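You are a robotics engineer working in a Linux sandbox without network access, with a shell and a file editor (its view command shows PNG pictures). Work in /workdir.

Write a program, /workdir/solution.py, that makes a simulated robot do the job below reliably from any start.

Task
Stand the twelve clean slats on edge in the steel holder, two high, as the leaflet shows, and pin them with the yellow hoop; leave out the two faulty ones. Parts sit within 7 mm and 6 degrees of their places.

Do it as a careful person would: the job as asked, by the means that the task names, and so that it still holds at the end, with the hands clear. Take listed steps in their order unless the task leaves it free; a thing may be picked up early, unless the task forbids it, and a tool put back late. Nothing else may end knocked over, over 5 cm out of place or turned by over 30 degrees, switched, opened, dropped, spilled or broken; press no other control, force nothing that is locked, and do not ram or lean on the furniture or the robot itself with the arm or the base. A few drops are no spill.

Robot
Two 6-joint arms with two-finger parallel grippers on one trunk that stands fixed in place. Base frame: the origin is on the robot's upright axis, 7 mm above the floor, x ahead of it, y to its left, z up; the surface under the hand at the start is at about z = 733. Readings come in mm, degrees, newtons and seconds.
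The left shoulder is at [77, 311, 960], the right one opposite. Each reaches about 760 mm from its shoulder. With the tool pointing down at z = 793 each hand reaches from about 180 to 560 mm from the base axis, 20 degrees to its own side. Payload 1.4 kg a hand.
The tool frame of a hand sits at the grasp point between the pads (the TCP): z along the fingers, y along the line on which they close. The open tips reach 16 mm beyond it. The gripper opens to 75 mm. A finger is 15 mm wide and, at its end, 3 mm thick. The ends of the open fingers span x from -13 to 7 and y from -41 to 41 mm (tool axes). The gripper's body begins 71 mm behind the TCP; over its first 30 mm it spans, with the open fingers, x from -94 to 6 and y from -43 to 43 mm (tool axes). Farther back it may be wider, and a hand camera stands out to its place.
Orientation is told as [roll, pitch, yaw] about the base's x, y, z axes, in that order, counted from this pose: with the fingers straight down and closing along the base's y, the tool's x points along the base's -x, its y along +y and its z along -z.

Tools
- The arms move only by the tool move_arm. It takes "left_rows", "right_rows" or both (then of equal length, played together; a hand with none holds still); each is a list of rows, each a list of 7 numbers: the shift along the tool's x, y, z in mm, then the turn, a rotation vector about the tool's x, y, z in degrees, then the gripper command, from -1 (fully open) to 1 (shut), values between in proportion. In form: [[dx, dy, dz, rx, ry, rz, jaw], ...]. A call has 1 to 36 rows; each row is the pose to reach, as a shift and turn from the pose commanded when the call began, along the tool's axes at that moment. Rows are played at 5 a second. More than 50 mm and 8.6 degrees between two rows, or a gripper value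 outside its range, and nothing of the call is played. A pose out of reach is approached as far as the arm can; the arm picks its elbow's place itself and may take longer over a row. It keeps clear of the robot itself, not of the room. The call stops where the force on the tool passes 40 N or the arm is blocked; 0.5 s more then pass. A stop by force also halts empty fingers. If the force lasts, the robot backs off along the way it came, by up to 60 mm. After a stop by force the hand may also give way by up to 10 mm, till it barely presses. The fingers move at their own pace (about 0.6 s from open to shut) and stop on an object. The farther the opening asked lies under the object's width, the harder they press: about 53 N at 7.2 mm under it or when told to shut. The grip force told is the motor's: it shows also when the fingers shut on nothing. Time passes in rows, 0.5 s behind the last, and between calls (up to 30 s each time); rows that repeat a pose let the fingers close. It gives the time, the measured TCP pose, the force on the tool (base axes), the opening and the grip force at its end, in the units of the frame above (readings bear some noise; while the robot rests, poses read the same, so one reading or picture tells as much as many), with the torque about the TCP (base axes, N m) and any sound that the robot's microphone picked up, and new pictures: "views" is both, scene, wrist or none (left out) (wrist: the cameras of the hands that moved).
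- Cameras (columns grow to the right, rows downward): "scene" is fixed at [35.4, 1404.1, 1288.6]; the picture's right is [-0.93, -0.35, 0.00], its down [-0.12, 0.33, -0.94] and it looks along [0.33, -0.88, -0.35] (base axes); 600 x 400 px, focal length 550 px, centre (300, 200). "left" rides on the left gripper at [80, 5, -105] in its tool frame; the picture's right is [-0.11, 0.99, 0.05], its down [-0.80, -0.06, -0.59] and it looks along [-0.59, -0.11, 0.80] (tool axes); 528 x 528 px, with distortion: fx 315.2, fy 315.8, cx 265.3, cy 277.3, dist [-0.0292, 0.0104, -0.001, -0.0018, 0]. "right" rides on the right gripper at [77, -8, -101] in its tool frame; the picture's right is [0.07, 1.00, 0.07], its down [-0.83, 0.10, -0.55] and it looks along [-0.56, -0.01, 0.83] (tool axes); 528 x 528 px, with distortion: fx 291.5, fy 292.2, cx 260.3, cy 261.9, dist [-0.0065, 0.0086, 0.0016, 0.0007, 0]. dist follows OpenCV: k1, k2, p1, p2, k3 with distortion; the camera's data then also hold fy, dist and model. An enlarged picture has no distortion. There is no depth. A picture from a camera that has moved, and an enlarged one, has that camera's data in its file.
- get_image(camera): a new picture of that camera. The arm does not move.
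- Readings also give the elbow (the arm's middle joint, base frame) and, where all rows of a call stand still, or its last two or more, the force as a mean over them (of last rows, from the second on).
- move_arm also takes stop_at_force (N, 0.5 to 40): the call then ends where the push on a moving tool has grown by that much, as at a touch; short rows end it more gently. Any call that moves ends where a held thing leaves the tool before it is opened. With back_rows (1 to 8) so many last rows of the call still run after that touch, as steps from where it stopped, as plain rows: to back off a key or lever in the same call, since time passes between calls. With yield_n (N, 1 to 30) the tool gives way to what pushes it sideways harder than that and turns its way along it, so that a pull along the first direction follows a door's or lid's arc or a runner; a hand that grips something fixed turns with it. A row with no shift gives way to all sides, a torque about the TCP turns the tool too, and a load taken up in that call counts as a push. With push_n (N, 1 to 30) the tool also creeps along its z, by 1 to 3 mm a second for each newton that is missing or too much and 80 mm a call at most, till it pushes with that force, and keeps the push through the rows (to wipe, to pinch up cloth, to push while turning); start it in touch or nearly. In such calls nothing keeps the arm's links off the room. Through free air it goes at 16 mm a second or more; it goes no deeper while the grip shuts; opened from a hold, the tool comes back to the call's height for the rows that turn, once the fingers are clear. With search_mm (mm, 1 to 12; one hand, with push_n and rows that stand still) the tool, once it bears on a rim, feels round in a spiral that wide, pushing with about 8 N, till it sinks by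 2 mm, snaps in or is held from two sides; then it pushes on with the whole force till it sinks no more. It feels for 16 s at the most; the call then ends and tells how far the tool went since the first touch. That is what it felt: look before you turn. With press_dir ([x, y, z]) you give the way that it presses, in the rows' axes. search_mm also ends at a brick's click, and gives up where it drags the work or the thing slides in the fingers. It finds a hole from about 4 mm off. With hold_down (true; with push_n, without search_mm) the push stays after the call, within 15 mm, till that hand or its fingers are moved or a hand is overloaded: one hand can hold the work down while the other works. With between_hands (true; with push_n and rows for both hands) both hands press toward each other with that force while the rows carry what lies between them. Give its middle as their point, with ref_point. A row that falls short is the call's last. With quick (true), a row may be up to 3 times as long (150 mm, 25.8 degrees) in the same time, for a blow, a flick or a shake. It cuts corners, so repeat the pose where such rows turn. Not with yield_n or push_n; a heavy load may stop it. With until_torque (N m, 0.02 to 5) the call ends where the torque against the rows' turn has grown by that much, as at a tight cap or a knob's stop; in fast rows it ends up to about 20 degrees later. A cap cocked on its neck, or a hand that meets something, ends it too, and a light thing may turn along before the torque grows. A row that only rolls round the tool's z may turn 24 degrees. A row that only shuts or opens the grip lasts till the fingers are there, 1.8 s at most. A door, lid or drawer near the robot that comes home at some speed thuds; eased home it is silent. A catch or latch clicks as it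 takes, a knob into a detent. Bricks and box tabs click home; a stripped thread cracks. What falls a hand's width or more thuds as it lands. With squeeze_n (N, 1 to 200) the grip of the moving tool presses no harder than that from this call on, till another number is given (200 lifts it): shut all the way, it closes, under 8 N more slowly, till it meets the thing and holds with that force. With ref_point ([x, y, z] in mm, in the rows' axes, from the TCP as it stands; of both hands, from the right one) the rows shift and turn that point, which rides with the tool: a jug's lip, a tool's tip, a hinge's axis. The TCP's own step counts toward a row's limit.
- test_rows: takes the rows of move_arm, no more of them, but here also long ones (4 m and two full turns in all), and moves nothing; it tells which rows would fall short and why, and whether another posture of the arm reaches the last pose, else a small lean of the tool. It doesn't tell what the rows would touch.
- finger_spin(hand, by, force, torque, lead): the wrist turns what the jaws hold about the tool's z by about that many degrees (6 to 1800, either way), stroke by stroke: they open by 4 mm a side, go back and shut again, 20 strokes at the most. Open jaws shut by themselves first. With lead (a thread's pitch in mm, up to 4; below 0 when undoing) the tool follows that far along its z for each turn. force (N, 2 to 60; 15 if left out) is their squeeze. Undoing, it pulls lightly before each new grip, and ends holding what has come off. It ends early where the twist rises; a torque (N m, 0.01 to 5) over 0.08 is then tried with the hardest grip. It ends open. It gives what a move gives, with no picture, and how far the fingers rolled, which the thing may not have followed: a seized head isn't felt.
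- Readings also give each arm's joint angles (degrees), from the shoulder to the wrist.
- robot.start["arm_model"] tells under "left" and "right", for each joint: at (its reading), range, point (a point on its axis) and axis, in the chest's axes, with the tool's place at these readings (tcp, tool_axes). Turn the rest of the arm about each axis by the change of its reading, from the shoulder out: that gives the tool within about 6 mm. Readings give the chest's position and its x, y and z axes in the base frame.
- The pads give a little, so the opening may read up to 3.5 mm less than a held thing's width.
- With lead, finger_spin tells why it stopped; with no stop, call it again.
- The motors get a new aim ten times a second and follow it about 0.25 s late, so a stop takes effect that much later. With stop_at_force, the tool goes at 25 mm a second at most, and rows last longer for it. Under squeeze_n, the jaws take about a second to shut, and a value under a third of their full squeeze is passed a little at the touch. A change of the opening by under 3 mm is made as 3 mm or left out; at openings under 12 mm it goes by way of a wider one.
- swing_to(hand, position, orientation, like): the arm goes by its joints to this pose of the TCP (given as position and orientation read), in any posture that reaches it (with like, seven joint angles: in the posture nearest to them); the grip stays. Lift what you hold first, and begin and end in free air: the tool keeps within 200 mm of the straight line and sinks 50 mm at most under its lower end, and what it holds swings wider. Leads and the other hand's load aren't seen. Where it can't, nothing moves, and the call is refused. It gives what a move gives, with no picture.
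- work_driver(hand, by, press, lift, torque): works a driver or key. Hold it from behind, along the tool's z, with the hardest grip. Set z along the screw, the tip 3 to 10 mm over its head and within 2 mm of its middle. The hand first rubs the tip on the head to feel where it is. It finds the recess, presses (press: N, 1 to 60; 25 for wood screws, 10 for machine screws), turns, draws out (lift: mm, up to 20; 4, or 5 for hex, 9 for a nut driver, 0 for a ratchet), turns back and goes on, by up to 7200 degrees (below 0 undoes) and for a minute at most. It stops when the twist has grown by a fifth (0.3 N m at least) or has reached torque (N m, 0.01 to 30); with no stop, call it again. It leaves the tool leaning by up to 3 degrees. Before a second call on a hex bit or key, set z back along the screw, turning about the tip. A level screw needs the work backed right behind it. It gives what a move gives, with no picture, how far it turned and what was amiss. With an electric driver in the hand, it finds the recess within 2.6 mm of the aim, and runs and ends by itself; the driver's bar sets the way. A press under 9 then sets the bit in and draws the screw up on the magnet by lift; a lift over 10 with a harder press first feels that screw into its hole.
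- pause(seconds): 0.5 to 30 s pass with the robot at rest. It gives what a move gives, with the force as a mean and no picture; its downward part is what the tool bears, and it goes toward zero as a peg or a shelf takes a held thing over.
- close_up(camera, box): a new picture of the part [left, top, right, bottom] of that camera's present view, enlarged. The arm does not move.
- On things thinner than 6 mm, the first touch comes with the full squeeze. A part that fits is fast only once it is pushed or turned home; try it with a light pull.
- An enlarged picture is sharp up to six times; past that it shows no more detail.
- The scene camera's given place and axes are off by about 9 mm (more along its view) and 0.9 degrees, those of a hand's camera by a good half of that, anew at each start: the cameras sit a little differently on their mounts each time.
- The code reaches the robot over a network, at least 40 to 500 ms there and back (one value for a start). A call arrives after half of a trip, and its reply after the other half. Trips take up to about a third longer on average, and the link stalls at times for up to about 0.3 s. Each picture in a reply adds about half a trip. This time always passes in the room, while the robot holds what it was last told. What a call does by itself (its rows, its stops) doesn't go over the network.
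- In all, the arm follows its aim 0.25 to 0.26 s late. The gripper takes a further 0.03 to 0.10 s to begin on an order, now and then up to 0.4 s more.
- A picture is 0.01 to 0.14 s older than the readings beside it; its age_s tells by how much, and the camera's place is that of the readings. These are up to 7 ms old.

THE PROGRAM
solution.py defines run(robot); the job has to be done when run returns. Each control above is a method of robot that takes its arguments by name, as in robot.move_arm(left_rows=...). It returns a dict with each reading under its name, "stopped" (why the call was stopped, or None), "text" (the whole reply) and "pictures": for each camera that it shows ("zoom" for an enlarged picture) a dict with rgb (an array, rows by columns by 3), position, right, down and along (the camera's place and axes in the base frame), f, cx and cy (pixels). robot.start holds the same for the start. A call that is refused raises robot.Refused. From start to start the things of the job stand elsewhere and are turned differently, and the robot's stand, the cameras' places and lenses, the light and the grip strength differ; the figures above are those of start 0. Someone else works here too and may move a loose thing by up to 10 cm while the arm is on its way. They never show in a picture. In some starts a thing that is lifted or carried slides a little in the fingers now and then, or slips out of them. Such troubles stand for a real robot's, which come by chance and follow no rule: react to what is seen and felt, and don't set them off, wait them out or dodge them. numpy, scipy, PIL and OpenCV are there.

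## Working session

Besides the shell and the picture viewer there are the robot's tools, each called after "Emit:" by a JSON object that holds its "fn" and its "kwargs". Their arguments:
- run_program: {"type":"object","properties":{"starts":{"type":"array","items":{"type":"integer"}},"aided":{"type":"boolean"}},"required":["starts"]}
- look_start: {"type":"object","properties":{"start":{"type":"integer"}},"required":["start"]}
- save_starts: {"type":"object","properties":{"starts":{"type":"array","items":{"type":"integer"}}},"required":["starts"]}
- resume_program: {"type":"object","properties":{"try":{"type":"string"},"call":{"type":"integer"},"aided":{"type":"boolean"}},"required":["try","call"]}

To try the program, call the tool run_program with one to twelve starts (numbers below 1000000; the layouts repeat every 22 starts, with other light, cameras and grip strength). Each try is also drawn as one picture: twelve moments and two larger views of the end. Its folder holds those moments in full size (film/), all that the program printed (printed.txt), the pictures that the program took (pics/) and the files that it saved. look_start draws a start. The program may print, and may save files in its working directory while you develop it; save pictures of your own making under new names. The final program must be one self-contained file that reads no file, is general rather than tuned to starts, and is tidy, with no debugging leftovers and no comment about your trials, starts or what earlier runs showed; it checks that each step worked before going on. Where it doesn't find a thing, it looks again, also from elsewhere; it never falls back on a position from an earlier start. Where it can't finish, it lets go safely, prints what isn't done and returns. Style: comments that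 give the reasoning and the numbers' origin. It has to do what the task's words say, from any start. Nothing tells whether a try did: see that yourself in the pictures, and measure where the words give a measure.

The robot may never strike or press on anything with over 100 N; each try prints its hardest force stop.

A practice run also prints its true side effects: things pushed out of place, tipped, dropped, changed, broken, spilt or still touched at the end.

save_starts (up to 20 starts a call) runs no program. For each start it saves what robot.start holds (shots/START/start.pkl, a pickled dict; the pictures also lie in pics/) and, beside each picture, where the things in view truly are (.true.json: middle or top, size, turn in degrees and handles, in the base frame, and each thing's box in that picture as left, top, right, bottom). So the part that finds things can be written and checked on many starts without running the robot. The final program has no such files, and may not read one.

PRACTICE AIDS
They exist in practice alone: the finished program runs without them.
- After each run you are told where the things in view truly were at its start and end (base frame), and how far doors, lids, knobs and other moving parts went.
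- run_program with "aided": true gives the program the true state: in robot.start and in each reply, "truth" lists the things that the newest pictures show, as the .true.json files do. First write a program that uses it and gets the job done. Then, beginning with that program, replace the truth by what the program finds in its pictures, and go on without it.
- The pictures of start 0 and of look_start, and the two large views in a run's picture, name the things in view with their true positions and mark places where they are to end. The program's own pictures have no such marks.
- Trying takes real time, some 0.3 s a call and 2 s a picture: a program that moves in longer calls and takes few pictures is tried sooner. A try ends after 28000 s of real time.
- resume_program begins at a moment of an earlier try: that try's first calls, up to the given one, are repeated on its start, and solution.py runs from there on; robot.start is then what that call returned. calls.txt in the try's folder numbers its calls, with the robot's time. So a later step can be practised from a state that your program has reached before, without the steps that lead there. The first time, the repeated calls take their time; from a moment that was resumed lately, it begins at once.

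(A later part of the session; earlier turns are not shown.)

Emit:
{"fn": "run_program", "kwargs": {"starts": [36,37,38,39,40,41,42,43,46,47,51,53]}}

```text
start 36: the program ran to its end; ended at 902 s after 455 calls; force stops 0; side effects: none; picture: runs/019_start36/film.png
truly, at the start (base frame, mm): clean slat middle [466.0, 117.0, 748.0], turned -12.0 degrees; clean slat middle [470.0, 202.0, 748.0], turned -11.0 degrees; clean slat middle [490.0, 350.0, 748.0], turned -10.0 degrees; clean slat middle [569.0, 426.0, 748.0], turned -10.0 degrees; clean slat middle [518.0, 571.0, 748.0], turned -5.0 degrees; clean slat middle [376.0, -212.0, 748.0], turned -16.0 degrees; clean slat middle [373.0, -292.0, 748.0], turned -14.0 degrees; clean slat middle [334.0, -376.0, 748.0], turned -13.0 degrees; clean slat middle [277.0, -547.0, 748.0], turned 4.0 degrees; clean slat middle [323.0, -684.0, 748.0], turned -13.0 degrees; clean slat middle [694.0, 147.0, 748.0], turned -109.0 degrees; clean slat middle [569.0, -428.0, 748.0], turned -85.0 degrees; yellow keeper hoop middle [449.0, 49.0, 823.0], turned -103.0 degrees; knot-ridden slat middle [351.0, -454.0, 748.0], turned -13.0 degrees; blue-grey slat middle [494.0, 269.0, 748.0], turned -12.0 degrees
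truly, at the end (base frame, mm): clean slat middle [420.0, -85.0, 790.0], turned -12.0 degrees; clean slat middle [415.0, -103.0, 790.0], turned -12.0 degrees; clean slat middle [411.0, -121.0, 790.0], turned -12.0 degrees; clean slat middle [420.0, -85.0, 834.0], turned -12.0 degrees; clean slat middle [415.0, -103.0, 834.0], turned -13.0 degrees; clean slat middle [432.0, -30.0, 790.0], turned -13.0 degrees; clean slat middle [428.0, -48.0, 790.0], turned -12.0 degrees; clean slat middle [424.0, -67.0, 790.0], turned -12.0 degrees; clean slat middle [428.0, -48.0, 834.0], turned -12.0 degrees; clean slat middle [424.0, -67.0, 834.0], turned -12.0 degrees; clean slat middle [411.0, -121.0, 834.0], turned -12.0 degrees; clean slat middle [432.0, -30.0, 834.0], turned 168.0 degrees; yellow keeper hoop middle [339.0, -244.0, 746.0], turned -100.0 degrees; knot-ridden slat middle [351.0, -454.0, 748.0], turned -13.0 degrees; blue-grey slat middle [488.0, 271.0, 748.0], turned -12.0 degrees
real 785 cpu 46

start 37: the program ran to its end; ended at 765 s after 424 calls; force stops 0; side effects: row knotty was pushed out of place; row slat5 is still touched; picture: runs/019_start37/film.png
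truly, at the start (base frame, mm): clean slat middle [462.0, 223.0, 748.0], turned 7.0 degrees; clean slat middle [487.0, 297.0, 748.0], turned 7.0 degrees; clean slat middle [469.0, 449.0, 748.0], turned 0.0 degrees; clean slat middle [462.0, 533.0, 748.0], turned -4.0 degrees; clean slat middle [567.0, 629.0, 748.0], turned -7.0 degrees; clean slat middle [466.0, -135.0, 748.0], turned 6.0 degrees; clean slat middle [505.0, -202.0, 748.0], turned 5.0 degrees; clean slat middle [500.0, -290.0, 748.0], turned 3.0 degrees; clean slat middle [511.0, -439.0, 748.0], turned 5.0 degrees; clean slat middle [512.0, -543.0, 748.0], turned 4.0 degrees; clean slat middle [709.0, 235.0, 748.0], turned -99.0 degrees; clean slat middle [722.0, -208.0, 748.0], turned -83.0 degrees; yellow keeper hoop middle [477.0, 148.0, 831.0], turned -86.0 degrees; blue-grey slat middle [459.0, 372.0, 748.0], turned 4.0 degrees; knot-ridden slat middle [522.0, -362.0, 748.0], turned 3.0 degrees
truly, at the end (base frame, mm): clean slat middle [484.0, 6.0, 795.0], turned 3.0 degrees; clean slat middle [485.0, -15.0, 795.0], turned 3.0 degrees; clean slat middle [486.0, -37.0, 795.0], turned 2.0 degrees; clean slat middle [484.0, 11.0, 843.0], turned 4.0 degrees; clean slat middle [447.0, -196.0, 798.0], turned -2.0 degrees; clean slat middle [480.0, 72.0, 795.0], turned 4.0 degrees; clean slat middle [480.0, 72.0, 843.0], turned 4.0 degrees; clean slat middle [481.0, 52.0, 843.0], turned 4.0 degrees; clean slat middle [709.0, 235.0, 748.0], turned -99.0 degrees; clean slat middle [483.0, 31.0, 843.0], turned 4.0 degrees; yellow keeper hoop middle [477.0, 148.0, 831.0], turned -86.0 degrees; knot-ridden slat middle [481.0, -461.0, 748.0], turned 3.0 degrees
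EXC Trouble('a move ended early: out of reach') add_slat>hand_over>grip>play
real 644 cpu 43

start 38: the program ran to its end; ended at 1009 s after 453 calls; force stops 0; side effects: none; picture: runs/019_start38/film.png
truly, at the start (base frame, mm): clean slat middle [421.0, 231.0, 753.0], turned 11.0 degrees; clean slat middle [438.0, 309.0, 753.0], turned 8.0 degrees; clean slat middle [439.0, 457.0, 753.0], turned 3.0 degrees; clean slat middle [386.0, 523.0, 753.0], turned 0.0 degrees; clean slat middle [356.0, 627.0, 753.0], turned -7.0 degrees; clean slat middle [516.0, -101.0, 753.0], turned 9.0 degrees; clean slat middle [508.0, -211.0, 753.0], turned 9.0 degrees; clean slat middle [531.0, -279.0, 753.0], turned 11.0 degrees; clean slat middle [554.0, -455.0, 753.0], turned 2.0 degrees; clean slat middle [626.0, -551.0, 753.0], turned 15.0 degrees; clean slat middle [686.0, 389.0, 753.0], turned -92.0 degrees; clean slat middle [736.0, -67.0, 753.0], turned -77.0 degrees; yellow keeper hoop middle [464.0, 155.0, 830.0], turned -82.0 degrees; blue-grey slat middle [428.0, 377.0, 753.0], turned 9.0 degrees; knot-ridden slat middle [554.0, -353.0, 753.0], turned 6.0 degrees
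truly, at the end (base frame, mm): clean slat middle [490.0, -18.0, 796.0], turned 9.0 degrees; clean slat middle [485.0, 20.0, 841.0], turned 8.0 degrees; clean slat middle [487.0, 1.0, 841.0], turned 8.0 degrees; clean slat middle [476.0, 77.0, 796.0], turned 8.0 degrees; clean slat middle [476.0, 77.0, 841.0], turned 8.0 degrees; clean slat middle [479.0, 58.0, 841.0], turned 8.0 degrees; clean slat middle [490.0, -17.0, 841.0], turned 8.0 degrees; clean slat middle [482.0, 39.0, 841.0], turned 8.0 degrees; yellow keeper hoop middle [493.0, -39.0, 831.0], turned -82.0 degrees; blue-grey slat middle [426.0, 377.0, 753.0], turned 9.0 degrees; knot-ridden slat middle [554.0, -353.0, 753.0], turned 6.0 degrees
real 839 cpu 45

start 39: the program ran to its end; ended at 975 s after 443 calls; force stops 0; side effects: none; picture: runs/019_start39/film.png
truly, at the start (base frame, mm): clean slat middle [481.0, 201.0, 757.0], turned -11.0 degrees; clean slat middle [474.0, 274.0, 757.0], turned -7.0 degrees; clean slat middle [520.0, 424.0, 757.0], turned -4.0 degrees; clean slat middle [571.0, 501.0, 757.0], turned -4.0 degrees; clean slat middle [519.0, 628.0, 757.0], turned 7.0 degrees; clean slat middle [410.0, -165.0, 757.0], turned -16.0 degrees; clean slat middle [393.0, -249.0, 757.0], turned -10.0 degrees; clean slat middle [352.0, -309.0, 757.0], turned -8.0 degrees; clean slat middle [342.0, -465.0, 757.0], turned -5.0 degrees; clean slat middle [455.0, -613.0, 757.0], turned 147.0 degrees; clean slat middle [704.0, 222.0, 757.0], turned -105.0 degrees; clean slat middle [630.0, -223.0, 757.0], turned -92.0 degrees; yellow keeper hoop middle [452.0, 115.0, 833.0], turned -99.0 degrees; knot-ridden slat middle [387.0, -388.0, 757.0], turned -8.0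 degrees; blue-grey slat middle [483.0, 338.0, 757.0], turned -8.0 degrees
truly, at the end (base frame, mm): clean slat middle [426.0, -59.0, 800.0], turned -9.0 degrees; clean slat middle [432.0, -20.0, 845.0], turned -9.0 degrees; clean slat middle [429.0, -39.0, 845.0], turned -9.0 degrees; clean slat middle [441.0, 36.0, 800.0], turned -9.0 degrees; clean slat middle [438.0, 18.0, 845.0], turned -9.0 degrees; clean slat middle [435.0, -1.0, 845.0], turned 171.0 degrees; clean slat middle [426.0, -58.0, 845.0], turned -9.0 degrees; clean slat middle [441.0, 36.0, 845.0], turned -9.0 degrees; yellow keeper hoop middle [422.0, -78.0, 834.0], turned -99.0 degrees; knot-ridden slat middle [387.0, -388.0, 757.0], turned -8.0 degrees; blue-grey slat middle [459.0, 345.0, 757.0], turned -8.0 degrees
real 804 cpu 45

start 40: the program ran to its end; ended at 915 s after 482 calls; force stops 0; side effects: none; picture: runs/019_start40/film.png
truly, at the start (base frame, mm): clean slat middle [526.0, 198.0, 754.0], turned -6.0 degrees; clean slat middle [551.0, 267.0, 754.0], turned -4.0 degrees; clean slat middle [533.0, 436.0, 754.0], turned -13.0 degrees; clean slat middle [555.0, 511.0, 754.0], turned -10.0 degrees; clean slat middle [585.0, 622.0, 754.0], turned -5.0 degrees; clean slat middle [464.0, -162.0, 754.0], turned 179.0 degrees; clean slat middle [493.0, -240.0, 754.0], turned 3.0 degrees; clean slat middle [466.0, -313.0, 754.0], turned -1.0 degrees; clean slat middle [440.0, -456.0, 754.0], turned -1.0 degrees; clean slat middle [426.0, -578.0, 754.0], turned 5.0 degrees; clean slat middle [758.0, 329.0, 754.0], turned -83.0 degrees; clean slat middle [715.0, -315.0, 754.0], turned -103.0 degrees; yellow keeper hoop middle [507.0, 126.0, 831.0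], turned -94.0 degrees; knot-ridden slat middle [486.0, -385.0, 754.0], turned -5.0 degrees; blue-grey slat middle [518.0, 351.0, 754.0], turned -3.0 degrees
truly, at the end (base frame, mm): clean slat middle [498.0, -10.0, 797.0], turned -4.0 degrees; clean slat middle [497.0, -29.0, 797.0], turned -4.0 degrees; clean slat middle [495.0, -48.0, 797.0], turned -4.0 degrees; clean slat middle [498.0, -10.0, 842.0], turned -4.0 degrees; clean slat middle [497.0, -29.0, 842.0], turned -4.0 degrees; clean slat middle [502.0, 47.0, 797.0], turned 176.0 degrees; clean slat middle [500.0, 28.0, 797.0], turned -4.0 degrees; clean slat middle [499.0, 9.0, 797.0], turned -4.0 degrees; clean slat middle [502.0, 47.0, 842.0], turned -4.0 degrees; clean slat middle [500.0, 28.0, 842.0], turned -4.0 degrees; clean slat middle [495.0, -49.0, 842.0], turned -4.0 degrees; clean slat middle [499.0, 9.0, 842.0], turned 176.0 degrees; yellow keeper hoop middle [493.0, -69.0, 832.0], turned -94.0 degrees; knot-ridden slat middle [483.0, -383.0, 754.0], turned -4.0 degrees; blue-grey slat middle [515.0, 352.0, 754.0], turned -3.0 degrees
real 779 cpu 45

start 41: the program ran to its end; ended at 846 s after 456 calls; force stops 0; side effects: none; picture: runs/019_start41/film.png
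truly, at the start (base frame, mm): clean slat middle [436.0, 248.0, 757.0], turned -7.0 degrees; clean slat middle [462.0, 319.0, 757.0], turned -5.0 degrees; clean slat middle [419.0, 473.0, 757.0], turned 3.0 degrees; clean slat middle [415.0, 540.0, 757.0], turned 1.0 degrees; clean slat middle [581.0, 682.0, 757.0], turned 5.0 degrees; clean slat middle [462.0, -85.0, 757.0], turned 8.0 degrees; clean slat middle [472.0, -169.0, 757.0], turned 8.0 degrees; clean slat middle [447.0, -261.0, 757.0], turned 1.0 degrees; clean slat middle [519.0, -405.0, 757.0], turned 8.0 degrees; clean slat middle [534.0, -520.0, 757.0], turned 7.0 degrees; clean slat middle [653.0, 392.0, 757.0], turned -81.0 degrees; clean slat middle [756.0, -305.0, 757.0], turned -103.0 degrees; yellow keeper hoop middle [438.0, 180.0, 832.0], turned -89.0 degrees; knot-ridden slat middle [458.0, -332.0, 757.0], turned 0.0 degrees; blue-grey slat middle [431.0, 405.0, 757.0], turned 2.0 degrees
truly, at the end (base frame, mm): clean slat middle [441.0, 43.0, 799.0], turned 1.0 degrees; clean slat middle [441.0, 24.0, 799.0], turned 1.0 degrees; clean slat middle [441.0, 5.0, 799.0], turned 1.0 degrees; clean slat middle [441.0, 44.0, 843.0], turned 1.0 degrees; clean slat middle [441.0, 25.0, 843.0], turned 1.0 degrees; clean slat middle [440.0, 100.0, 799.0], turned 1.0 degrees; clean slat middle [440.0, 81.0, 799.0], turned 1.0 degrees; clean slat middle [441.0, 62.0, 799.0], turned 1.0 degrees; clean slat middle [440.0, 100.0, 843.0], turned 1.0 degrees; clean slat middle [440.0, 81.0, 843.0], turned 1.0 degrees; clean slat middle [441.0, 6.0, 843.0], turned -179.0 degrees; clean slat middle [440.0, 62.0, 843.0], turned -179.0 degrees; yellow keeper hoop middle [448.0, -10.0, 849.0], turned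 -88.0 degrees; blue-grey slat middle [425.0, 405.0, 757.0], turned 2.0 degrees; knot-ridden slat middle [452.0, -333.0, 757.0], turned 0.0 degrees
real 735 cpu 46

start 42: the program ran to its end; ended at 829 s after 438 calls; force stops 0; side effects: row hoop is still touched; picture: runs/019_start42/film.png
truly, at the start (base frame, mm): clean slat middle [478.0, 331.0, 754.0], turned -4.0 degrees; clean slat middle [441.0, 424.0, 754.0], turned 4.0 degrees; clean slat middle [344.0, 580.0, 754.0], turned 5.0 degrees; clean slat middle [400.0, 673.0, 754.0], turned -4.0 degrees; clean slat middle [410.0, 787.0, 754.0], turned 164.0 degrees; clean slat middle [441.0, 31.0, 754.0], turned -1.0 degrees; clean slat middle [528.0, -49.0, 754.0], turned 2.0 degrees; clean slat middle [423.0, -135.0, 754.0], turned -7.0 degrees; clean slat middle [432.0, -342.0, 754.0], turned -7.0 degrees; clean slat middle [417.0, -425.0, 754.0], turned 0.0 degrees; clean slat middle [678.0, 596.0, 754.0], turned -55.0 degrees; clean slat middle [771.0, -272.0, 754.0], turned 85.0 degrees; yellow keeper hoop middle [414.0, 278.0, 827.0], turned -87.0 degrees; knot-ridden slat middle [459.0, -225.0, 754.0], turned -3.0 degrees; blue-grey slat middle [396.0, 507.0, 754.0], turned 4.0 degrees
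truly, at the end (base frame, mm): clean slat middle [426.0, 106.0, 795.0], turned 4.0 degrees; clean slat middle [424.0, 143.0, 838.0], turned 3.0 degrees; clean slat middle [425.0, 125.0, 838.0], turned 3.0 degrees; clean slat middle [421.0, 197.0, 795.0], turned 3.0 degrees; clean slat middle [421.0, 197.0, 838.0], turned 3.0 degrees; clean slat middle [422.0, 179.0, 838.0], turned 3.0 degrees; clean slat middle [426.0, 107.0, 838.0], turned 3.0 degrees; clean slat middle [423.0, 161.0, 838.0], turned -177.0 degrees; yellow keeper hoop middle [436.0, 73.0, 850.0], turned -87.0 degrees; knot-ridden slat middle [459.0, -225.0, 754.0], turned -3.0 degrees; slat row leaflet middle [792.0, 153.0, 878.0], turned -90.0 degrees
EXC Trouble('a move ended early: out of reach') pin>grip>play
real 715 cpu 42

start 43: the program ran to its end; ended at 1047 s after 552 calls; force stops 0; side effects: none; picture: runs/019_start43/film.png
truly, at the start (base frame, mm): clean slat middle [439.0, 171.0, 753.0], turned -7.0 degrees; clean slat middle [432.0, 247.0, 753.0], turned -2.0 degrees; clean slat middle [424.0, 406.0, 753.0], turned 5.0 degrees; clean slat middle [450.0, 521.0, 753.0], turned -7.0 degrees; clean slat middle [476.0, 627.0, 753.0], turned 10.0 degrees; clean slat middle [453.0, -170.0, 753.0], turned -13.0 degrees; clean slat middle [417.0, -259.0, 753.0], turned -1.0 degrees; clean slat middle [414.0, -330.0, 753.0], turned 0.0 degrees; clean slat middle [431.0, -510.0, 753.0], turned -17.0 degrees; clean slat middle [400.0, -604.0, 753.0], turned 166.0 degrees; clean slat middle [657.0, 221.0, 753.0], turned -91.0 degrees; clean slat middle [639.0, -357.0, 753.0], turned -95.0 degrees; yellow keeper hoop middle [436.0, 105.0, 831.0], turned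 -92.0 degrees; blue-grey slat middle [444.0, 329.0, 753.0], turned 1.0 degrees; knot-ridden slat middle [433.0, -407.0, 753.0], turned -3.0 degrees
truly, at the end (base frame, mm): clean slat middle [432.0, -32.0, 797.0], turned -2.0 degrees; clean slat middle [431.0, -52.0, 797.0], turned -2.0 degrees; clean slat middle [430.0, -72.0, 797.0], turned -2.0 degrees; clean slat middle [431.0, -32.0, 843.0], turned -2.0 degrees; clean slat middle [431.0, -51.0, 843.0], turned -2.0 degrees; clean slat middle [434.0, 27.0, 797.0], turned -2.0 degrees; clean slat middle [433.0, 7.0, 797.0], turned -2.0 degrees; clean slat middle [432.0, -13.0, 797.0], turned -2.0 degrees; clean slat middle [434.0, 27.0, 843.0], turned -2.0 degrees; clean slat middle [433.0, 7.0, 843.0], turned 178.0 degrees; clean slat middle [430.0, -71.0, 843.0], turned 178.0 degrees; clean slat middle [432.0, -12.0, 843.0], turned 178.0 degrees; yellow keeper hoop middle [429.0, -89.0, 832.0], turned -92.0 degrees; knot-ridden slat middle [431.0, -408.0, 753.0], turned -3.0 degrees; blue-grey slat middle [438.0, 329.0, 753.0], turned 1.0 degrees
real 884 cpu 56

start 46: the program ran to its end; ended at 937 s after 469 calls; force stops 0; side effects: none; picture: runs/019_start46/film.png
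truly, at the start (base frame, mm): clean slat middle [386.0, 219.0, 740.0], turned 14.0 degrees; clean slat middle [351.0, 314.0, 740.0], turned 14.0 degrees; clean slat middle [315.0, 472.0, 740.0], turned 5.0 degrees; clean slat middle [430.0, 569.0, 740.0], turned 8.0 degrees; clean slat middle [249.0, 665.0, 740.0], turned 2.0 degrees; clean slat middle [468.0, -98.0, 740.0], turned 10.0 degrees; clean slat middle [470.0, -175.0, 740.0], turned 6.0 degrees; clean slat middle [490.0, -263.0, 740.0], turned 15.0 degrees; clean slat middle [504.0, -419.0, 740.0], turned 7.0 degrees; clean slat middle [745.0, -455.0, 740.0], turned -156.0 degrees; clean slat middle [615.0, 193.0, 740.0], turned 95.0 degrees; clean slat middle [711.0, -160.0, 740.0], turned -81.0 degrees; yellow keeper hoop middle [383.0, 163.0, 819.0], turned -77.0 degrees; blue-grey slat middle [330.0, 381.0, 740.0], turned 14.0 degrees; knot-ridden slat middle [509.0, -334.0, 740.0], turned 12.0 degrees
truly, at the end (base frame, mm): clean slat middle [422.0, -10.0, 784.0], turned 13.0 degrees; clean slat middle [413.0, 29.0, 831.0], turned 13.0 degrees; clean slat middle [417.0, 10.0, 831.0], turned 13.0 degrees; clean slat middle [421.0, -10.0, 831.0], turned 13.0 degrees; clean slat middle [400.0, 87.0, 784.0], turned 13.0 degrees; clean slat middle [400.0, 86.0, 831.0], turned 13.0 degrees; clean slat middle [404.0, 67.0, 831.0], turned -167.0 degrees; clean slat middle [409.0, 48.0, 831.0], turned -167.0 degrees; yellow keeper hoop middle [461.0, -144.0, 737.0], turned -71.0 degrees; blue-grey slat middle [330.0, 381.0, 740.0], turned 14.0 degrees; knot-ridden slat middle [501.0, -336.0, 740.0], turned 12.0 degrees
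real 798 cpu 49

start 47: the program ran to its end; ended at 1180 s after 555 calls; force stops 0; side effects: none; picture: runs/019_start47/film.png
truly, at the start (base frame, mm): clean slat middle [482.0, 185.0, 752.0], turned 0.0 degrees; clean slat middle [474.0, 264.0, 752.0], turned -1.0 degrees; clean slat middle [514.0, 415.0, 752.0], turned 5.0 degrees; clean slat middle [501.0, 492.0, 752.0], turned 0.0 degrees; clean slat middle [494.0, 612.0, 752.0], turned 162.0 degrees; clean slat middle [500.0, -164.0, 752.0], turned -5.0 degrees; clean slat middle [502.0, -240.0, 752.0], turned -2.0 degrees; clean slat middle [490.0, -330.0, 752.0], turned 1.0 degrees; clean slat middle [560.0, -489.0, 752.0], turned -1.0 degrees; clean slat middle [470.0, -613.0, 752.0], turned -177.0 degrees; clean slat middle [725.0, 334.0, 752.0], turned -91.0 degrees; clean slat middle [706.0, -87.0, 752.0], turned 96.0 degrees; yellow keeper hoop middle [496.0, 116.0, 830.0], turned -89.0 degrees; blue-grey slat middle [489.0, 340.0, 752.0], turned 2.0 degrees; knot-ridden slat middle [516.0, -405.0, 752.0], turned 4.0 degrees
truly, at the end (base frame, mm): clean slat middle [498.0, -61.0, 796.0], turned 1.0 degrees; clean slat middle [498.0, -21.0, 841.0], turned 1.0 degrees; clean slat middle [497.0, -40.0, 841.0], turned 1.0 degrees; clean slat middle [497.0, 37.0, 796.0], turned 1.0 degrees; clean slat middle [497.0, 37.0, 841.0], turned 1.0 degrees; clean slat middle [497.0, 18.0, 841.0], turned -179.0 degrees; clean slat middle [498.0, -60.0, 841.0], turned -179.0 degrees; clean slat middle [497.0, -2.0, 841.0], turned -179.0 degrees; yellow keeper hoop middle [498.0, -81.0, 831.0], turned -89.0 degrees; blue-grey slat middle [486.0, 340.0, 752.0], turned 2.0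 degrees; knot-ridden slat middle [513.0, -406.0, 752.0], turned 4.0 degrees
real 946 cpu 52

start 51: the program ran to its end; ended at 1008 s after 452 calls; force stops 0; side effects: none; picture: runs/019_start51/film.png
truly, at the start (base frame, mm): clean slat middle [452.0, 99.0, 750.0], turned 3.0 degrees; clean slat middle [479.0, 198.0, 750.0], turned 2.0 degrees; clean slat middle [463.0, 343.0, 750.0], turned 3.0 degrees; clean slat middle [506.0, 435.0, 750.0], turned -8.0 degrees; clean slat middle [517.0, 517.0, 750.0], turned -178.0 degrees; clean slat middle [450.0, -221.0, 750.0], turned 3.0 degrees; clean slat middle [451.0, -318.0, 750.0], turned -10.0 degrees; clean slat middle [442.0, -400.0, 750.0], turned -4.0 degrees; clean slat middle [548.0, -704.0, 750.0], turned -21.0 degrees; clean slat middle [499.0, -546.0, 750.0], turned 178.0 degrees; clean slat middle [672.0, 89.0, 750.0], turned -90.0 degrees; clean slat middle [681.0, -380.0, 750.0], turned -95.0 degrees; yellow keeper hoop middle [467.0, 45.0, 821.0], turned -93.0 degrees; knot-ridden slat middle [448.0, -469.0, 750.0], turned -3.0 degrees; blue-grey slat middle [475.0, 274.0, 750.0], turned 5.0 degrees
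truly, at the end (base frame, mm): clean slat middle [462.0, -92.0, 790.0], turned -3.0 degrees; clean slat middle [461.0, -109.0, 790.0], turned -3.0 degrees; clean slat middle [460.0, -127.0, 790.0], turned -3.0 degrees; clean slat middle [461.0, -92.0, 832.0], turned -3.0 degrees; clean slat middle [461.0, -109.0, 832.0], turned 177.0 degrees; clean slat middle [464.0, -39.0, 790.0], turned -3.0 degrees; clean slat middle [464.0, -56.0, 790.0], turned -3.0 degrees; clean slat middle [462.0, -74.0, 790.0], turned -3.0 degrees; clean slat middle [464.0, -56.0, 832.0], turned -3.0 degrees; clean slat middle [465.0, -39.0, 832.0], turned 177.0 degrees; clean slat middle [460.0, -127.0, 832.0], turned -3.0 degrees; clean slat middle [463.0, -74.0, 832.0], turned 177.0 degrees; yellow keeper hoop middle [459.0, -142.0, 822.0], turned -93.0 degrees; knot-ridden slat middle [448.0, -469.0, 750.0], turned -3.0 degrees; blue-grey slat middle [475.0, 274.0, 750.0], turned 5.0 degrees
real 825 cpu 45

start 53: the program ran to its end; ended at 871 s after 490 calls; force stops 0; side effects: none; picture: runs/019_start53/film.png
truly, at the start (base frame, mm): clean slat middle [431.0, 240.0, 751.0], turned 5.0 degrees; clean slat middle [391.0, 326.0, 751.0], turned 15.0 degrees; clean slat middle [416.0, 484.0, 751.0], turned 12.0 degrees; clean slat middle [338.0, 566.0, 751.0], turned 4.0 degrees; clean slat middle [433.0, 685.0, 751.0], turned 16.0 degrees; clean slat middle [465.0, -77.0, 751.0], turned 3.0 degrees; clean slat middle [441.0, -161.0, 751.0], turned 12.0 degrees; clean slat middle [531.0, -239.0, 751.0], turned 5.0 degrees; clean slat middle [501.0, -439.0, 751.0], turned -8.0 degrees; clean slat middle [627.0, -526.0, 751.0], turned -175.0 degrees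; clean slat middle [630.0, 396.0, 751.0], turned -86.0 degrees; clean slat middle [715.0, -198.0, 751.0], turned -68.0 degrees; yellow keeper hoop middle [432.0, 191.0, 823.0], turned -81.0 degrees; blue-grey slat middle [399.0, 414.0, 751.0], turned 11.0 degrees; knot-ridden slat middle [518.0, -314.0, 751.0], turned 3.0 degrees
truly, at the end (base frame, mm): clean slat middle [457.0, 39.0, 791.0], turned 9.0 degrees; clean slat middle [454.0, 56.0, 791.0], turned 9.0 degrees; clean slat middle [460.0, 21.0, 791.0], turned 9.0 degrees; clean slat middle [454.0, 57.0, 834.0], turned 9.0 degrees; clean slat middle [456.0, 39.0, 834.0], turned 9.0 degrees; clean slat middle [446.0, 110.0, 791.0], turned 9.0 degrees; clean slat middle [448.0, 92.0, 792.0], turned 9.0 degrees; clean slat middle [451.0, 74.0, 791.0], turned 9.0 degrees; clean slat middle [446.0, 110.0, 834.0], turned 9.0 degrees; clean slat middle [449.0, 92.0, 834.0], turned -171.0 degrees; clean slat middle [459.0, 21.0, 834.0], turned 9.0 degrees; clean slat middle [451.0, 74.0, 834.0], turned 9.0 degrees; yellow keeper hoop middle [461.0, 7.0, 824.0], turned -81.0 degrees; blue-grey slat middle [391.0, 414.0, 751.0], turned 11.0 degrees; knot-ridden slat middle [517.0, -314.0, 751.0], turned 3.0 degrees
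real 734 cpu 41
```

```bash
cd /workdir && ls && wc -l src/* && cat build.sh
```

```text
__pycache__
build.sh
dev
lay.png
lay.py
m.png
pics
runs
shots
solution.py
src
start0
   88 src/a_base.py
  269 src/b_arm.py
  367 src/c_vision.py
  167 src/d_survey.py
  182 src/e_paths.py
  114 src/f_look.py
  238 src/g_slats.py
  161 src/h_rake.py
   68 src/i_hoop.py
   65 src/j_job.py
 1719 total
#!/bin/bash
# usage: build.sh [extra dev files]
cd /workdir; cat src/[a-y]_*.py "$@" > solution.py; cat src/[a-y]_*.py > dev/sol.py; python3 -m py_compile solution.py
```

```bash
cd /workdir && cat src/a_base.py src/b_arm.py
```

```text
"""Stand twelve slats on edge in the steel holder, two high, and pin them with the hoop."""
from contextlib import suppress
from copy import copy

import cv2
import numpy as np
from numpy.linalg import inv, norm
from scipy import ndimage
from scipy.spatial.transform import Rotation

DEG = np.pi / 180
X, Y, Z = 0, 1, 2


# ---------------------------------------------------------------------------
# Poses are 4 x 4 matrices in mm; most helpers also take stacks of them.
# ---------------------------------------------------------------------------

def shift(x=0.0, y=0.0, z=0.0):
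    xyz = np.stack(np.broadcast_arrays(x, y, z), -1)
    pose = np.zeros(xyz.shape[:-1] + (4, 4)) + np.eye(4)
    pose[..., :3, 3] = xyz
    return pose


def turn(axis, angle):
    pose = np.zeros(np.shape(angle) + (4, 4)) + np.eye(4)
    i, j = (axis + 1) % 3, (axis + 2) % 3
    pose[..., i, i] = pose[..., j, j] = np.cos(angle)
    pose[..., j, i] = np.sin(angle)
    pose[..., i, j] = -np.sin(angle)
    return pose


def to_pose(step):
    """The pose of a step [dx, dy, dz, rotation vector]."""
    step = np.asarray(step, float)
    pose = shift(*step.T[:3])
    pose[..., :3, :3] = Rotation.from_rotvec(step[..., 3:]).as_matrix()
    return pose


def to_step(pose):
    return np.concatenate([pose[..., :3, 3], Rotation.from_matrix(pose[..., :3, :3]).as_rotvec()], -1)


def apply(pose, points):
    """Points given in the frame `pose`, told in the frame that `pose` is given in."""
    points = np.asarray(points, float)
    if points.ndim == 1:
        return pose[..., :3, :3] @ points + pose[..., :3, 3]
    return points @ np.swapaxes(pose[..., :3, :3], -1, -2) + pose[..., None, :3, 3]


def unit(vectors):
    return vectors / (norm(vectors, axis=-1, keepdims=True) + 1e-12)


def grid(*axes):
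    """All combinations of the given values, one flat array for each axis."""
    return [a.ravel() for a in np.meshgrid(*[np.asarray(a, float) for a in axes], indexing="ij")]


def spread(mm, degrees):
    """Six sizes for the parts of a step, from one or three of each kind."""
    return np.r_[np.ones(3) * mm, np.ones(3) * np.multiply(degrees, DEG)]


DOWN = np.diag([-1.0, 1.0, -1.0, 1.0])      # the tool at roll = pitch = yaw = 0


def tool_pose(position, orientation):
    roll, pitch, yaw = np.multiply(orientation, DEG)
    return shift(*position) @ turn(Z, yaw) @ turn(Y, pitch) @ turn(X, roll) @ DOWN


class Trouble(Exception):
    """A step didn't work; the text says what was seen or felt."""


class NoWay(Trouble):
    """No move was found, and none was made."""


class Crowded(Trouble):
    """The robot cut a move short to keep its arms apart."""


# ---------------------------------------------------------------------------
# The arms
# ---------------------------------------------------------------------------

# robot.start["arm_model"], turned back to "upper arm upright, the rest straight ahead":
# the step to each joint from the one before, and its axis.
LINKS = [((0, 0, 0), Z), ((20, 0, 41), Y), ((0, 0, 264), Y), ((245, 0, 60), Y), ((74, 0, 0), Z), ((0, 0, 0), X)]
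WRIST_TO_TOOL = shift(166.3, 0, -44) @ turn(Y, 90 * DEG)
LIMITS = np.array([[-148, -88, -88, -88, -88, -118], [148, 118, 85, 88, 88, 118]]) * DEG
STRAIGHT = -np.arctan2(245, 60)             # the elbow's angle with the arm stretched

# How this type of arm yields, from comparing readings with camera poses. Gravity's torque is
# reckoned from rough link masses (link, kg, centre); only its shape matters.
MASSES = [(1, 1.3, (0, 0, 130)), (2, 1.0, (125, 0, 55)), (3, 0.45, (60, 0, 35)), (4, 0.4, (0, 0, 0)),
          (5, 0.7, (85, 0, 0))]
FLEX = np.array([0, 0.04, 0.04, 0.26, 0.44, 0]) * DEG               # bending for each N m
WEIGHT_PLAY = np.array([0, 0, 0, 0.16, 0.13, 0]) * DEG              # gear play that weight takes up
DRAG_PLAY = np.array([0.16, 0.04, 0.02, 0.02, 0.05, 0.05]) * DEG    # gear play that motion takes up
FRICTION = np.array([0.22, 0.52, 0.48, 0.38, 0.33, 0.33]) * DEG     # a motor trails its aim by this
STIFFNESS = np.array([80, 80, 80, 20, 20, 20]) * 1e3                # of the motors, N mm / rad


def chain(base, q):
    """The frames of the six links and of the tool."""
    frames, pose = [], base
    for i, (step, axis) in enumerate(LINKS):
        pose = pose @ shift(*step) @ turn(axis, q[..., i])
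        frames.append(pose)
    return frames + [pose @ WRIST_TO_TOOL]


def unchain(base, tool):
    """The joint angles (elbow up) of a tool pose, and whether the links span that far."""
    wrist = inv(base) @ tool @ inv(WRIST_TO_TOOL)
    x, y, z = np.moveaxis(wrist[..., :3, 3], -1, 0)
    q1 = np.arctan2(y, x)
    local = turn(Z, -q1) @ wrist
    dip = np.arctan2(-local[..., 2, 0], local[..., 0, 0])
    q5 = np.arcsin(np.clip(local[..., 1, 0], -1, 1))
    q6 = np.arctan2(-local[..., 1, 2], local[..., 1, 1])
    shoulder, upper, fore, hand = (LINKS[i][0] for i in (1, 2, 3, 4))
    out = np.hypot(x, y) - shoulder[X] - hand[X] * np.cos(dip)
    up = z - shoulder[Z] + hand[X] * np.sin(dip)
    a, b = norm(upper), norm(fore)
    cosine = (out ** 2 + up ** 2 - a * a - b * b) / (2 * a * b)
    bend = np.arccos(np.clip(cosine, -1, 1))
    q2 = np.arctan2(out, up) - np.arctan2(b * np.sin(bend), a + b * np.cos(bend))
    q3 = bend + STRAIGHT
    # Under 20 degrees of bend the elbow's angle swings wildly for a small shift of the tool.
    return np.stack([q1, q2, q3, dip - q2 - q3, q5, q6], -1), bend > 20 * DEG


def joint_steps(frames, point):
    """For each joint, how `point` shifts and the hand turns for a radian of it."""
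    axes = np.array([frame[:3, axis] for frame, (_, axis) in zip(frames, LINKS)])
    origins = np.array([frame[:3, 3] for frame in frames[:6]])
    return np.c_[np.cross(axes, point - origins), axes]


class Arm:
    """One arm. `motors` are the angles as read, `q` the links' true angles."""

    def __init__(self, name, start):
        self.name = name
        self.side = 1 if name == "left" else -1
        self.told_base = shift(60, 300 * self.side, 919)
        self.errors = np.zeros((3, 6))      # of the joints' zeros, the arm's foot, the camera's mount
        self.lag = np.zeros(6)              # where the links stand in DRAG_PLAY
        self.heading = np.zeros(6)          # -1 to 1: the way each joint went last
        self.bias = np.zeros(6)             # the middle of each motor's dead band
        self.jaw = -1.0
        self.held = None                    # the thing in the fingers,
        self.in_hand = None                 # and its pose in the tool's frame
        self.read(start)
        self.command, self.anchored = self.told_tool, False
        self.told_mount = inv(self.told_tool) @ camera_pose(start["pictures"][name])

    def read(self, reply):
        self.told_tool = tool_pose(reply[self.name + "_position"], reply[self.name + "_orientation"])
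        self.motors = unchain(self.told_base, self.told_tool)[0]
        self.opening = reply[self.name + "_opening"]

    @property
    def base(self):
        return self.told_base @ to_pose(self.errors[1])

    @property
    def mount(self):
        return self.told_mount @ to_pose(self.errors[2])

    @property
    def q(self):
        q = self.motors + self.errors[0]
        return q + self.sag(q) + self.lag

    @property
    def tool(self):
        return self.tool_at(self.q)

    def tool_at(self, q):
        return chain(self.base, q)[-1]

    def sag(self, q):
        frames = chain(self.told_base, q)
        torque = np.zeros(q.shape)
        for link, mass, centre in MASSES:
            for j in range(1, link + 1):
                lever = apply(frames[link], centre) - frames[j][..., :3, 3]
                moment = np.cross(lever, [0, 0, -9.81e-3 * mass])
                torque[..., j] += (moment * frames[j][..., :3, LINKS[j][1]]).sum(-1)
        return FLEX * torque + WEIGHT_PLAY * np.tanh(torque / 0.1)

    def solve(self, tool):
        """The angles for true tool poses, and the degrees left to the nearest joint limit."""
        q, spans = unchain(self.base, tool)
        motors = q - self.errors[0]
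        room = np.minimum(motors - LIMITS[0], LIMITS[1] - motors).min(-1) / DEG
        return q, np.where(spans, room, -90.0)

    def aims(self, path, force):
        """The motors' aims that take the links along `path` and make the tips push with `force`.

        Each aim leads by the joint's friction and play in the way that the joint is going.
        """
        lead = np.zeros(path.shape)
        for i, step in enumerate(np.diff(path, axis=0, prepend=[self.q])):
            self.heading = np.clip(self.heading + step / (0.12 * DEG), -1, 1)
            self.lag = np.clip(self.lag - 2 * step, -DRAG_PLAY, DRAG_PLAY)
            lead[i] = self.bias + FRICTION * self.heading - self.lag
        if force is not None:
            frames = chain(self.base, path[-1])
            lead += joint_steps(frames, apply(frames[-1], (0, 0, 10)))[:, :3] @ force / STIFFNESS
        low, high = LIMITS[0] + 0.5 * DEG, LIMITS[1] - 0.5 * DEG
        low[2] = STRAIGHT + 10 * DEG
        return np.clip(path - self.errors[0] - self.sag(path) + lead, low, high)


def pace(paths, mm, degrees):
    """Cut joint paths that run together into equal rows of at most `mm` and `degrees`."""
    fine = np.linspace(0, 1, 121)
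    effort = np.full(len(fine) - 1, 1e-6)

    def at(path, where):
        return np.stack([np.interp(where, np.linspace(0, 1, len(path)), joint) for joint in path.T], -1)

    for arm, path in paths.items():
        tools = arm.tool_at(at(path, fine))
        steps = to_step(inv(tools[:-1]) @ tools[1:])
        effort = np.maximum(effort, norm(steps[:, :3], axis=1) / mm)
        effort = np.maximum(effort, norm(steps[:, 3:], axis=1) / (degrees * DEG))
    effort = np.r_[0, np.cumsum(effort)]
    marks = np.linspace(0, effort[-1], int(np.ceil(effort[-1])) + 1)
    if len(marks) > 3:                      # ease in and out with half rows
        marks = np.r_[0, (marks[1:] + marks[:-1]) / 2, marks[-1]]
    return {arm: at(path, np.interp(marks[1:], effort, fine)) for arm, path in paths.items()}


class Rig:
    """The robot, with moves told as true joint angles or tool poses."""

    def __init__(self, robot):
        self.robot = robot
        self.reply = robot.start
        self.arms = self.left, self.right = Arm("left", robot.start), Arm("right", robot.start)

    def other(self, arm):
        return self.right if arm is self.left else self.left

    def call(self, tool, **arguments):
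        self.reply = getattr(self.robot, tool)(**arguments)
        for arm in self.arms:
            arm.read(self.reply)
        return self.reply

    def anchor(self, arm):
        """Rows count from the commanded pose, which isn't told; swing_to sets it outright."""
        position, orientation, angles = (list(self.reply[f"{arm.name}_{what}"])
                                         for what in ("position", "orientation", "joint angles"))
        arm.command = tool_pose(position, orientation)
        arm.anchored = False                # if refused, the reading is the best guess, a few mm off
        with suppress(self.robot.Refused):
            self.call("swing_to", hand=arm.name, position=position, orientation=orientation, like=angles)
            arm.anchored = True

    def follow(self, paths, mm=36.0, force=None, touching=False):
        """Play joint paths from where the arms stand, `mm` to a row (the limits are 50 mm and
        8.6 degrees; the rest is left for the aims' lead)."""
        for arm in paths:
            if not arm.anchored:
                self.anchor(arm)
        paths = pace({arm: np.vstack([arm.q, path]) for arm, path in paths.items()}, mm, min(5.5, mm / 2))
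        before = {arm: arm.motors for arm in paths}
        aims = {arm: arm.aims(path, force) for arm, path in paths.items()}
        self.play({arm: chain(arm.told_base, aim)[-1] for arm, aim in aims.items()})
        if force is None and not touching:
            for arm, aim in aims.items():
                # A joint that has moved freely rests at the edge of its dead band.
                moved = (arm.motors - before[arm]) * arm.heading > 0.25 * DEG
                middle = aim[-1] - arm.motors - FRICTION * arm.heading
                arm.bias = np.clip(arm.bias + np.where(moved, 0.6, 0.35) * (middle - arm.bias), -1.5 * DEG, 1.5 * DEG)

    def play(self, commands):
        """Send commanded tool poses as rows, halving any that are too long."""
        commands = {arm: np.concatenate([[arm.command], poses]) for arm, poses in commands.items()}
        while True:
            steps = {arm: to_step(inv(poses[:-1]) @ poses[1:]) for arm, poses in commands.items()}
            long = np.nonzero(np.any([(norm(s[:, :3], axis=1) > 49) | (norm(s[:, 3:], axis=1) > 8.4 * DEG)
                                      for s in steps.values()], 0))[0]
            if not len(long):
                break
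            commands = {arm: np.insert(poses, long + 1, poses[long] @ to_pose(steps[arm][long] / 2), 0)
                        for arm, poses in commands.items()}
        for first in range(1, max(map(len, commands.values())), 36):
            rows = {}
            for arm, poses in commands.items():
                part = poses[first:first + 36]
                rows[arm.name + "_rows"] = [[*step.tolist(), float(arm.jaw)]
                                            for step in to_step(inv(arm.command) @ part) / spread(1, 1)]
                arm.command = part[-1]
            reply = self.call("move_arm", **rows)
            if reply["stopped"] or "approached as far as" in reply["text"]:
                for arm in commands:
                    self.anchor(arm)
                if "meet the other arm" in reply["text"] and not reply["stopped"]:
                    raise Crowded("the arms came too near each other")
                raise Trouble(f"a move ended early: {reply['stopped'] or 'out of reach'}")

    def line(self, arm, *tools, mm=20.0, **how):
        """Take the tool straight to a pose, or through several."""
        poses = np.concatenate([start @ to_pose(np.linspace(0, 1, 9)[1:, None] * to_step(inv(start) @ end))
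                                for start, end in zip((arm.tool, *tools), tools)])
        path, room = arm.solve(poses)
        if -90 < room[-1] < -2 or norm(arm.tool_at(path[-1])[:3, 3] - poses[-1, :3, 3]) > 3:
            raise Trouble(f"the {arm.name} hand can't reach {poses[-1, :3, 3].round()}")
        self.follow({arm: path}, mm, **how)

    def settle(self, arm, tool, within=1.5, axes=np.eye(4), tries=6):
        """Correct till the TCP is `within` mm (one value or three, along `axes`) of a pose."""
        for attempt in range(tries + 1):
            miss = axes[:3, :3].T @ (arm.tool[:3, 3] - tool[:3, 3])
            tilt = norm(to_step(inv(tool) @ arm.tool)[3:])
            if (abs(miss) < within).all() and tilt < 0.8 * DEG:
                return True
            if attempt < tries:
                self.line(arm, tool)
        return False

    def set_jaw(self, arm, opening):
        arm.jaw = np.clip(1 - opening / 37.5, -1, 1)

    def grip(self, arm, opening):
        """Move only the fingers. Three rows cover the half second that they may take to begin."""
        self.set_jaw(arm, opening)
        self.play({arm: np.array([arm.command] * 3)})

    def look(self, arm, around=None):
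        """A picture from the hand's camera, enlarged to the points `around` if there are any."""
        if around is None:
            return View(arm, self.robot.get_image(camera=arm.name)["pictures"][arm.name])
        lens = self.robot.start["pictures"][arm.name]
        local = apply(inv(arm.tool @ arm.mount), around)
        pixels = lens["f"] * local[:, :2] / local[:, 2:] + [lens["cx"], lens["cy"]]
        size = min(lens["rgb"].shape[:2])
        half = np.clip(np.ptp(pixels, axis=0).max() / 2 + 12, size / 10, size / 2)
        middle = np.clip((pixels.min(0) + pixels.max(0)) / 2, half, size - half)
        box = [int(v) for v in (*(middle - half), *(middle + half))]
        return View(arm, self.robot.close_up(camera=arm.name, box=box)["pictures"]["zoom"])
```

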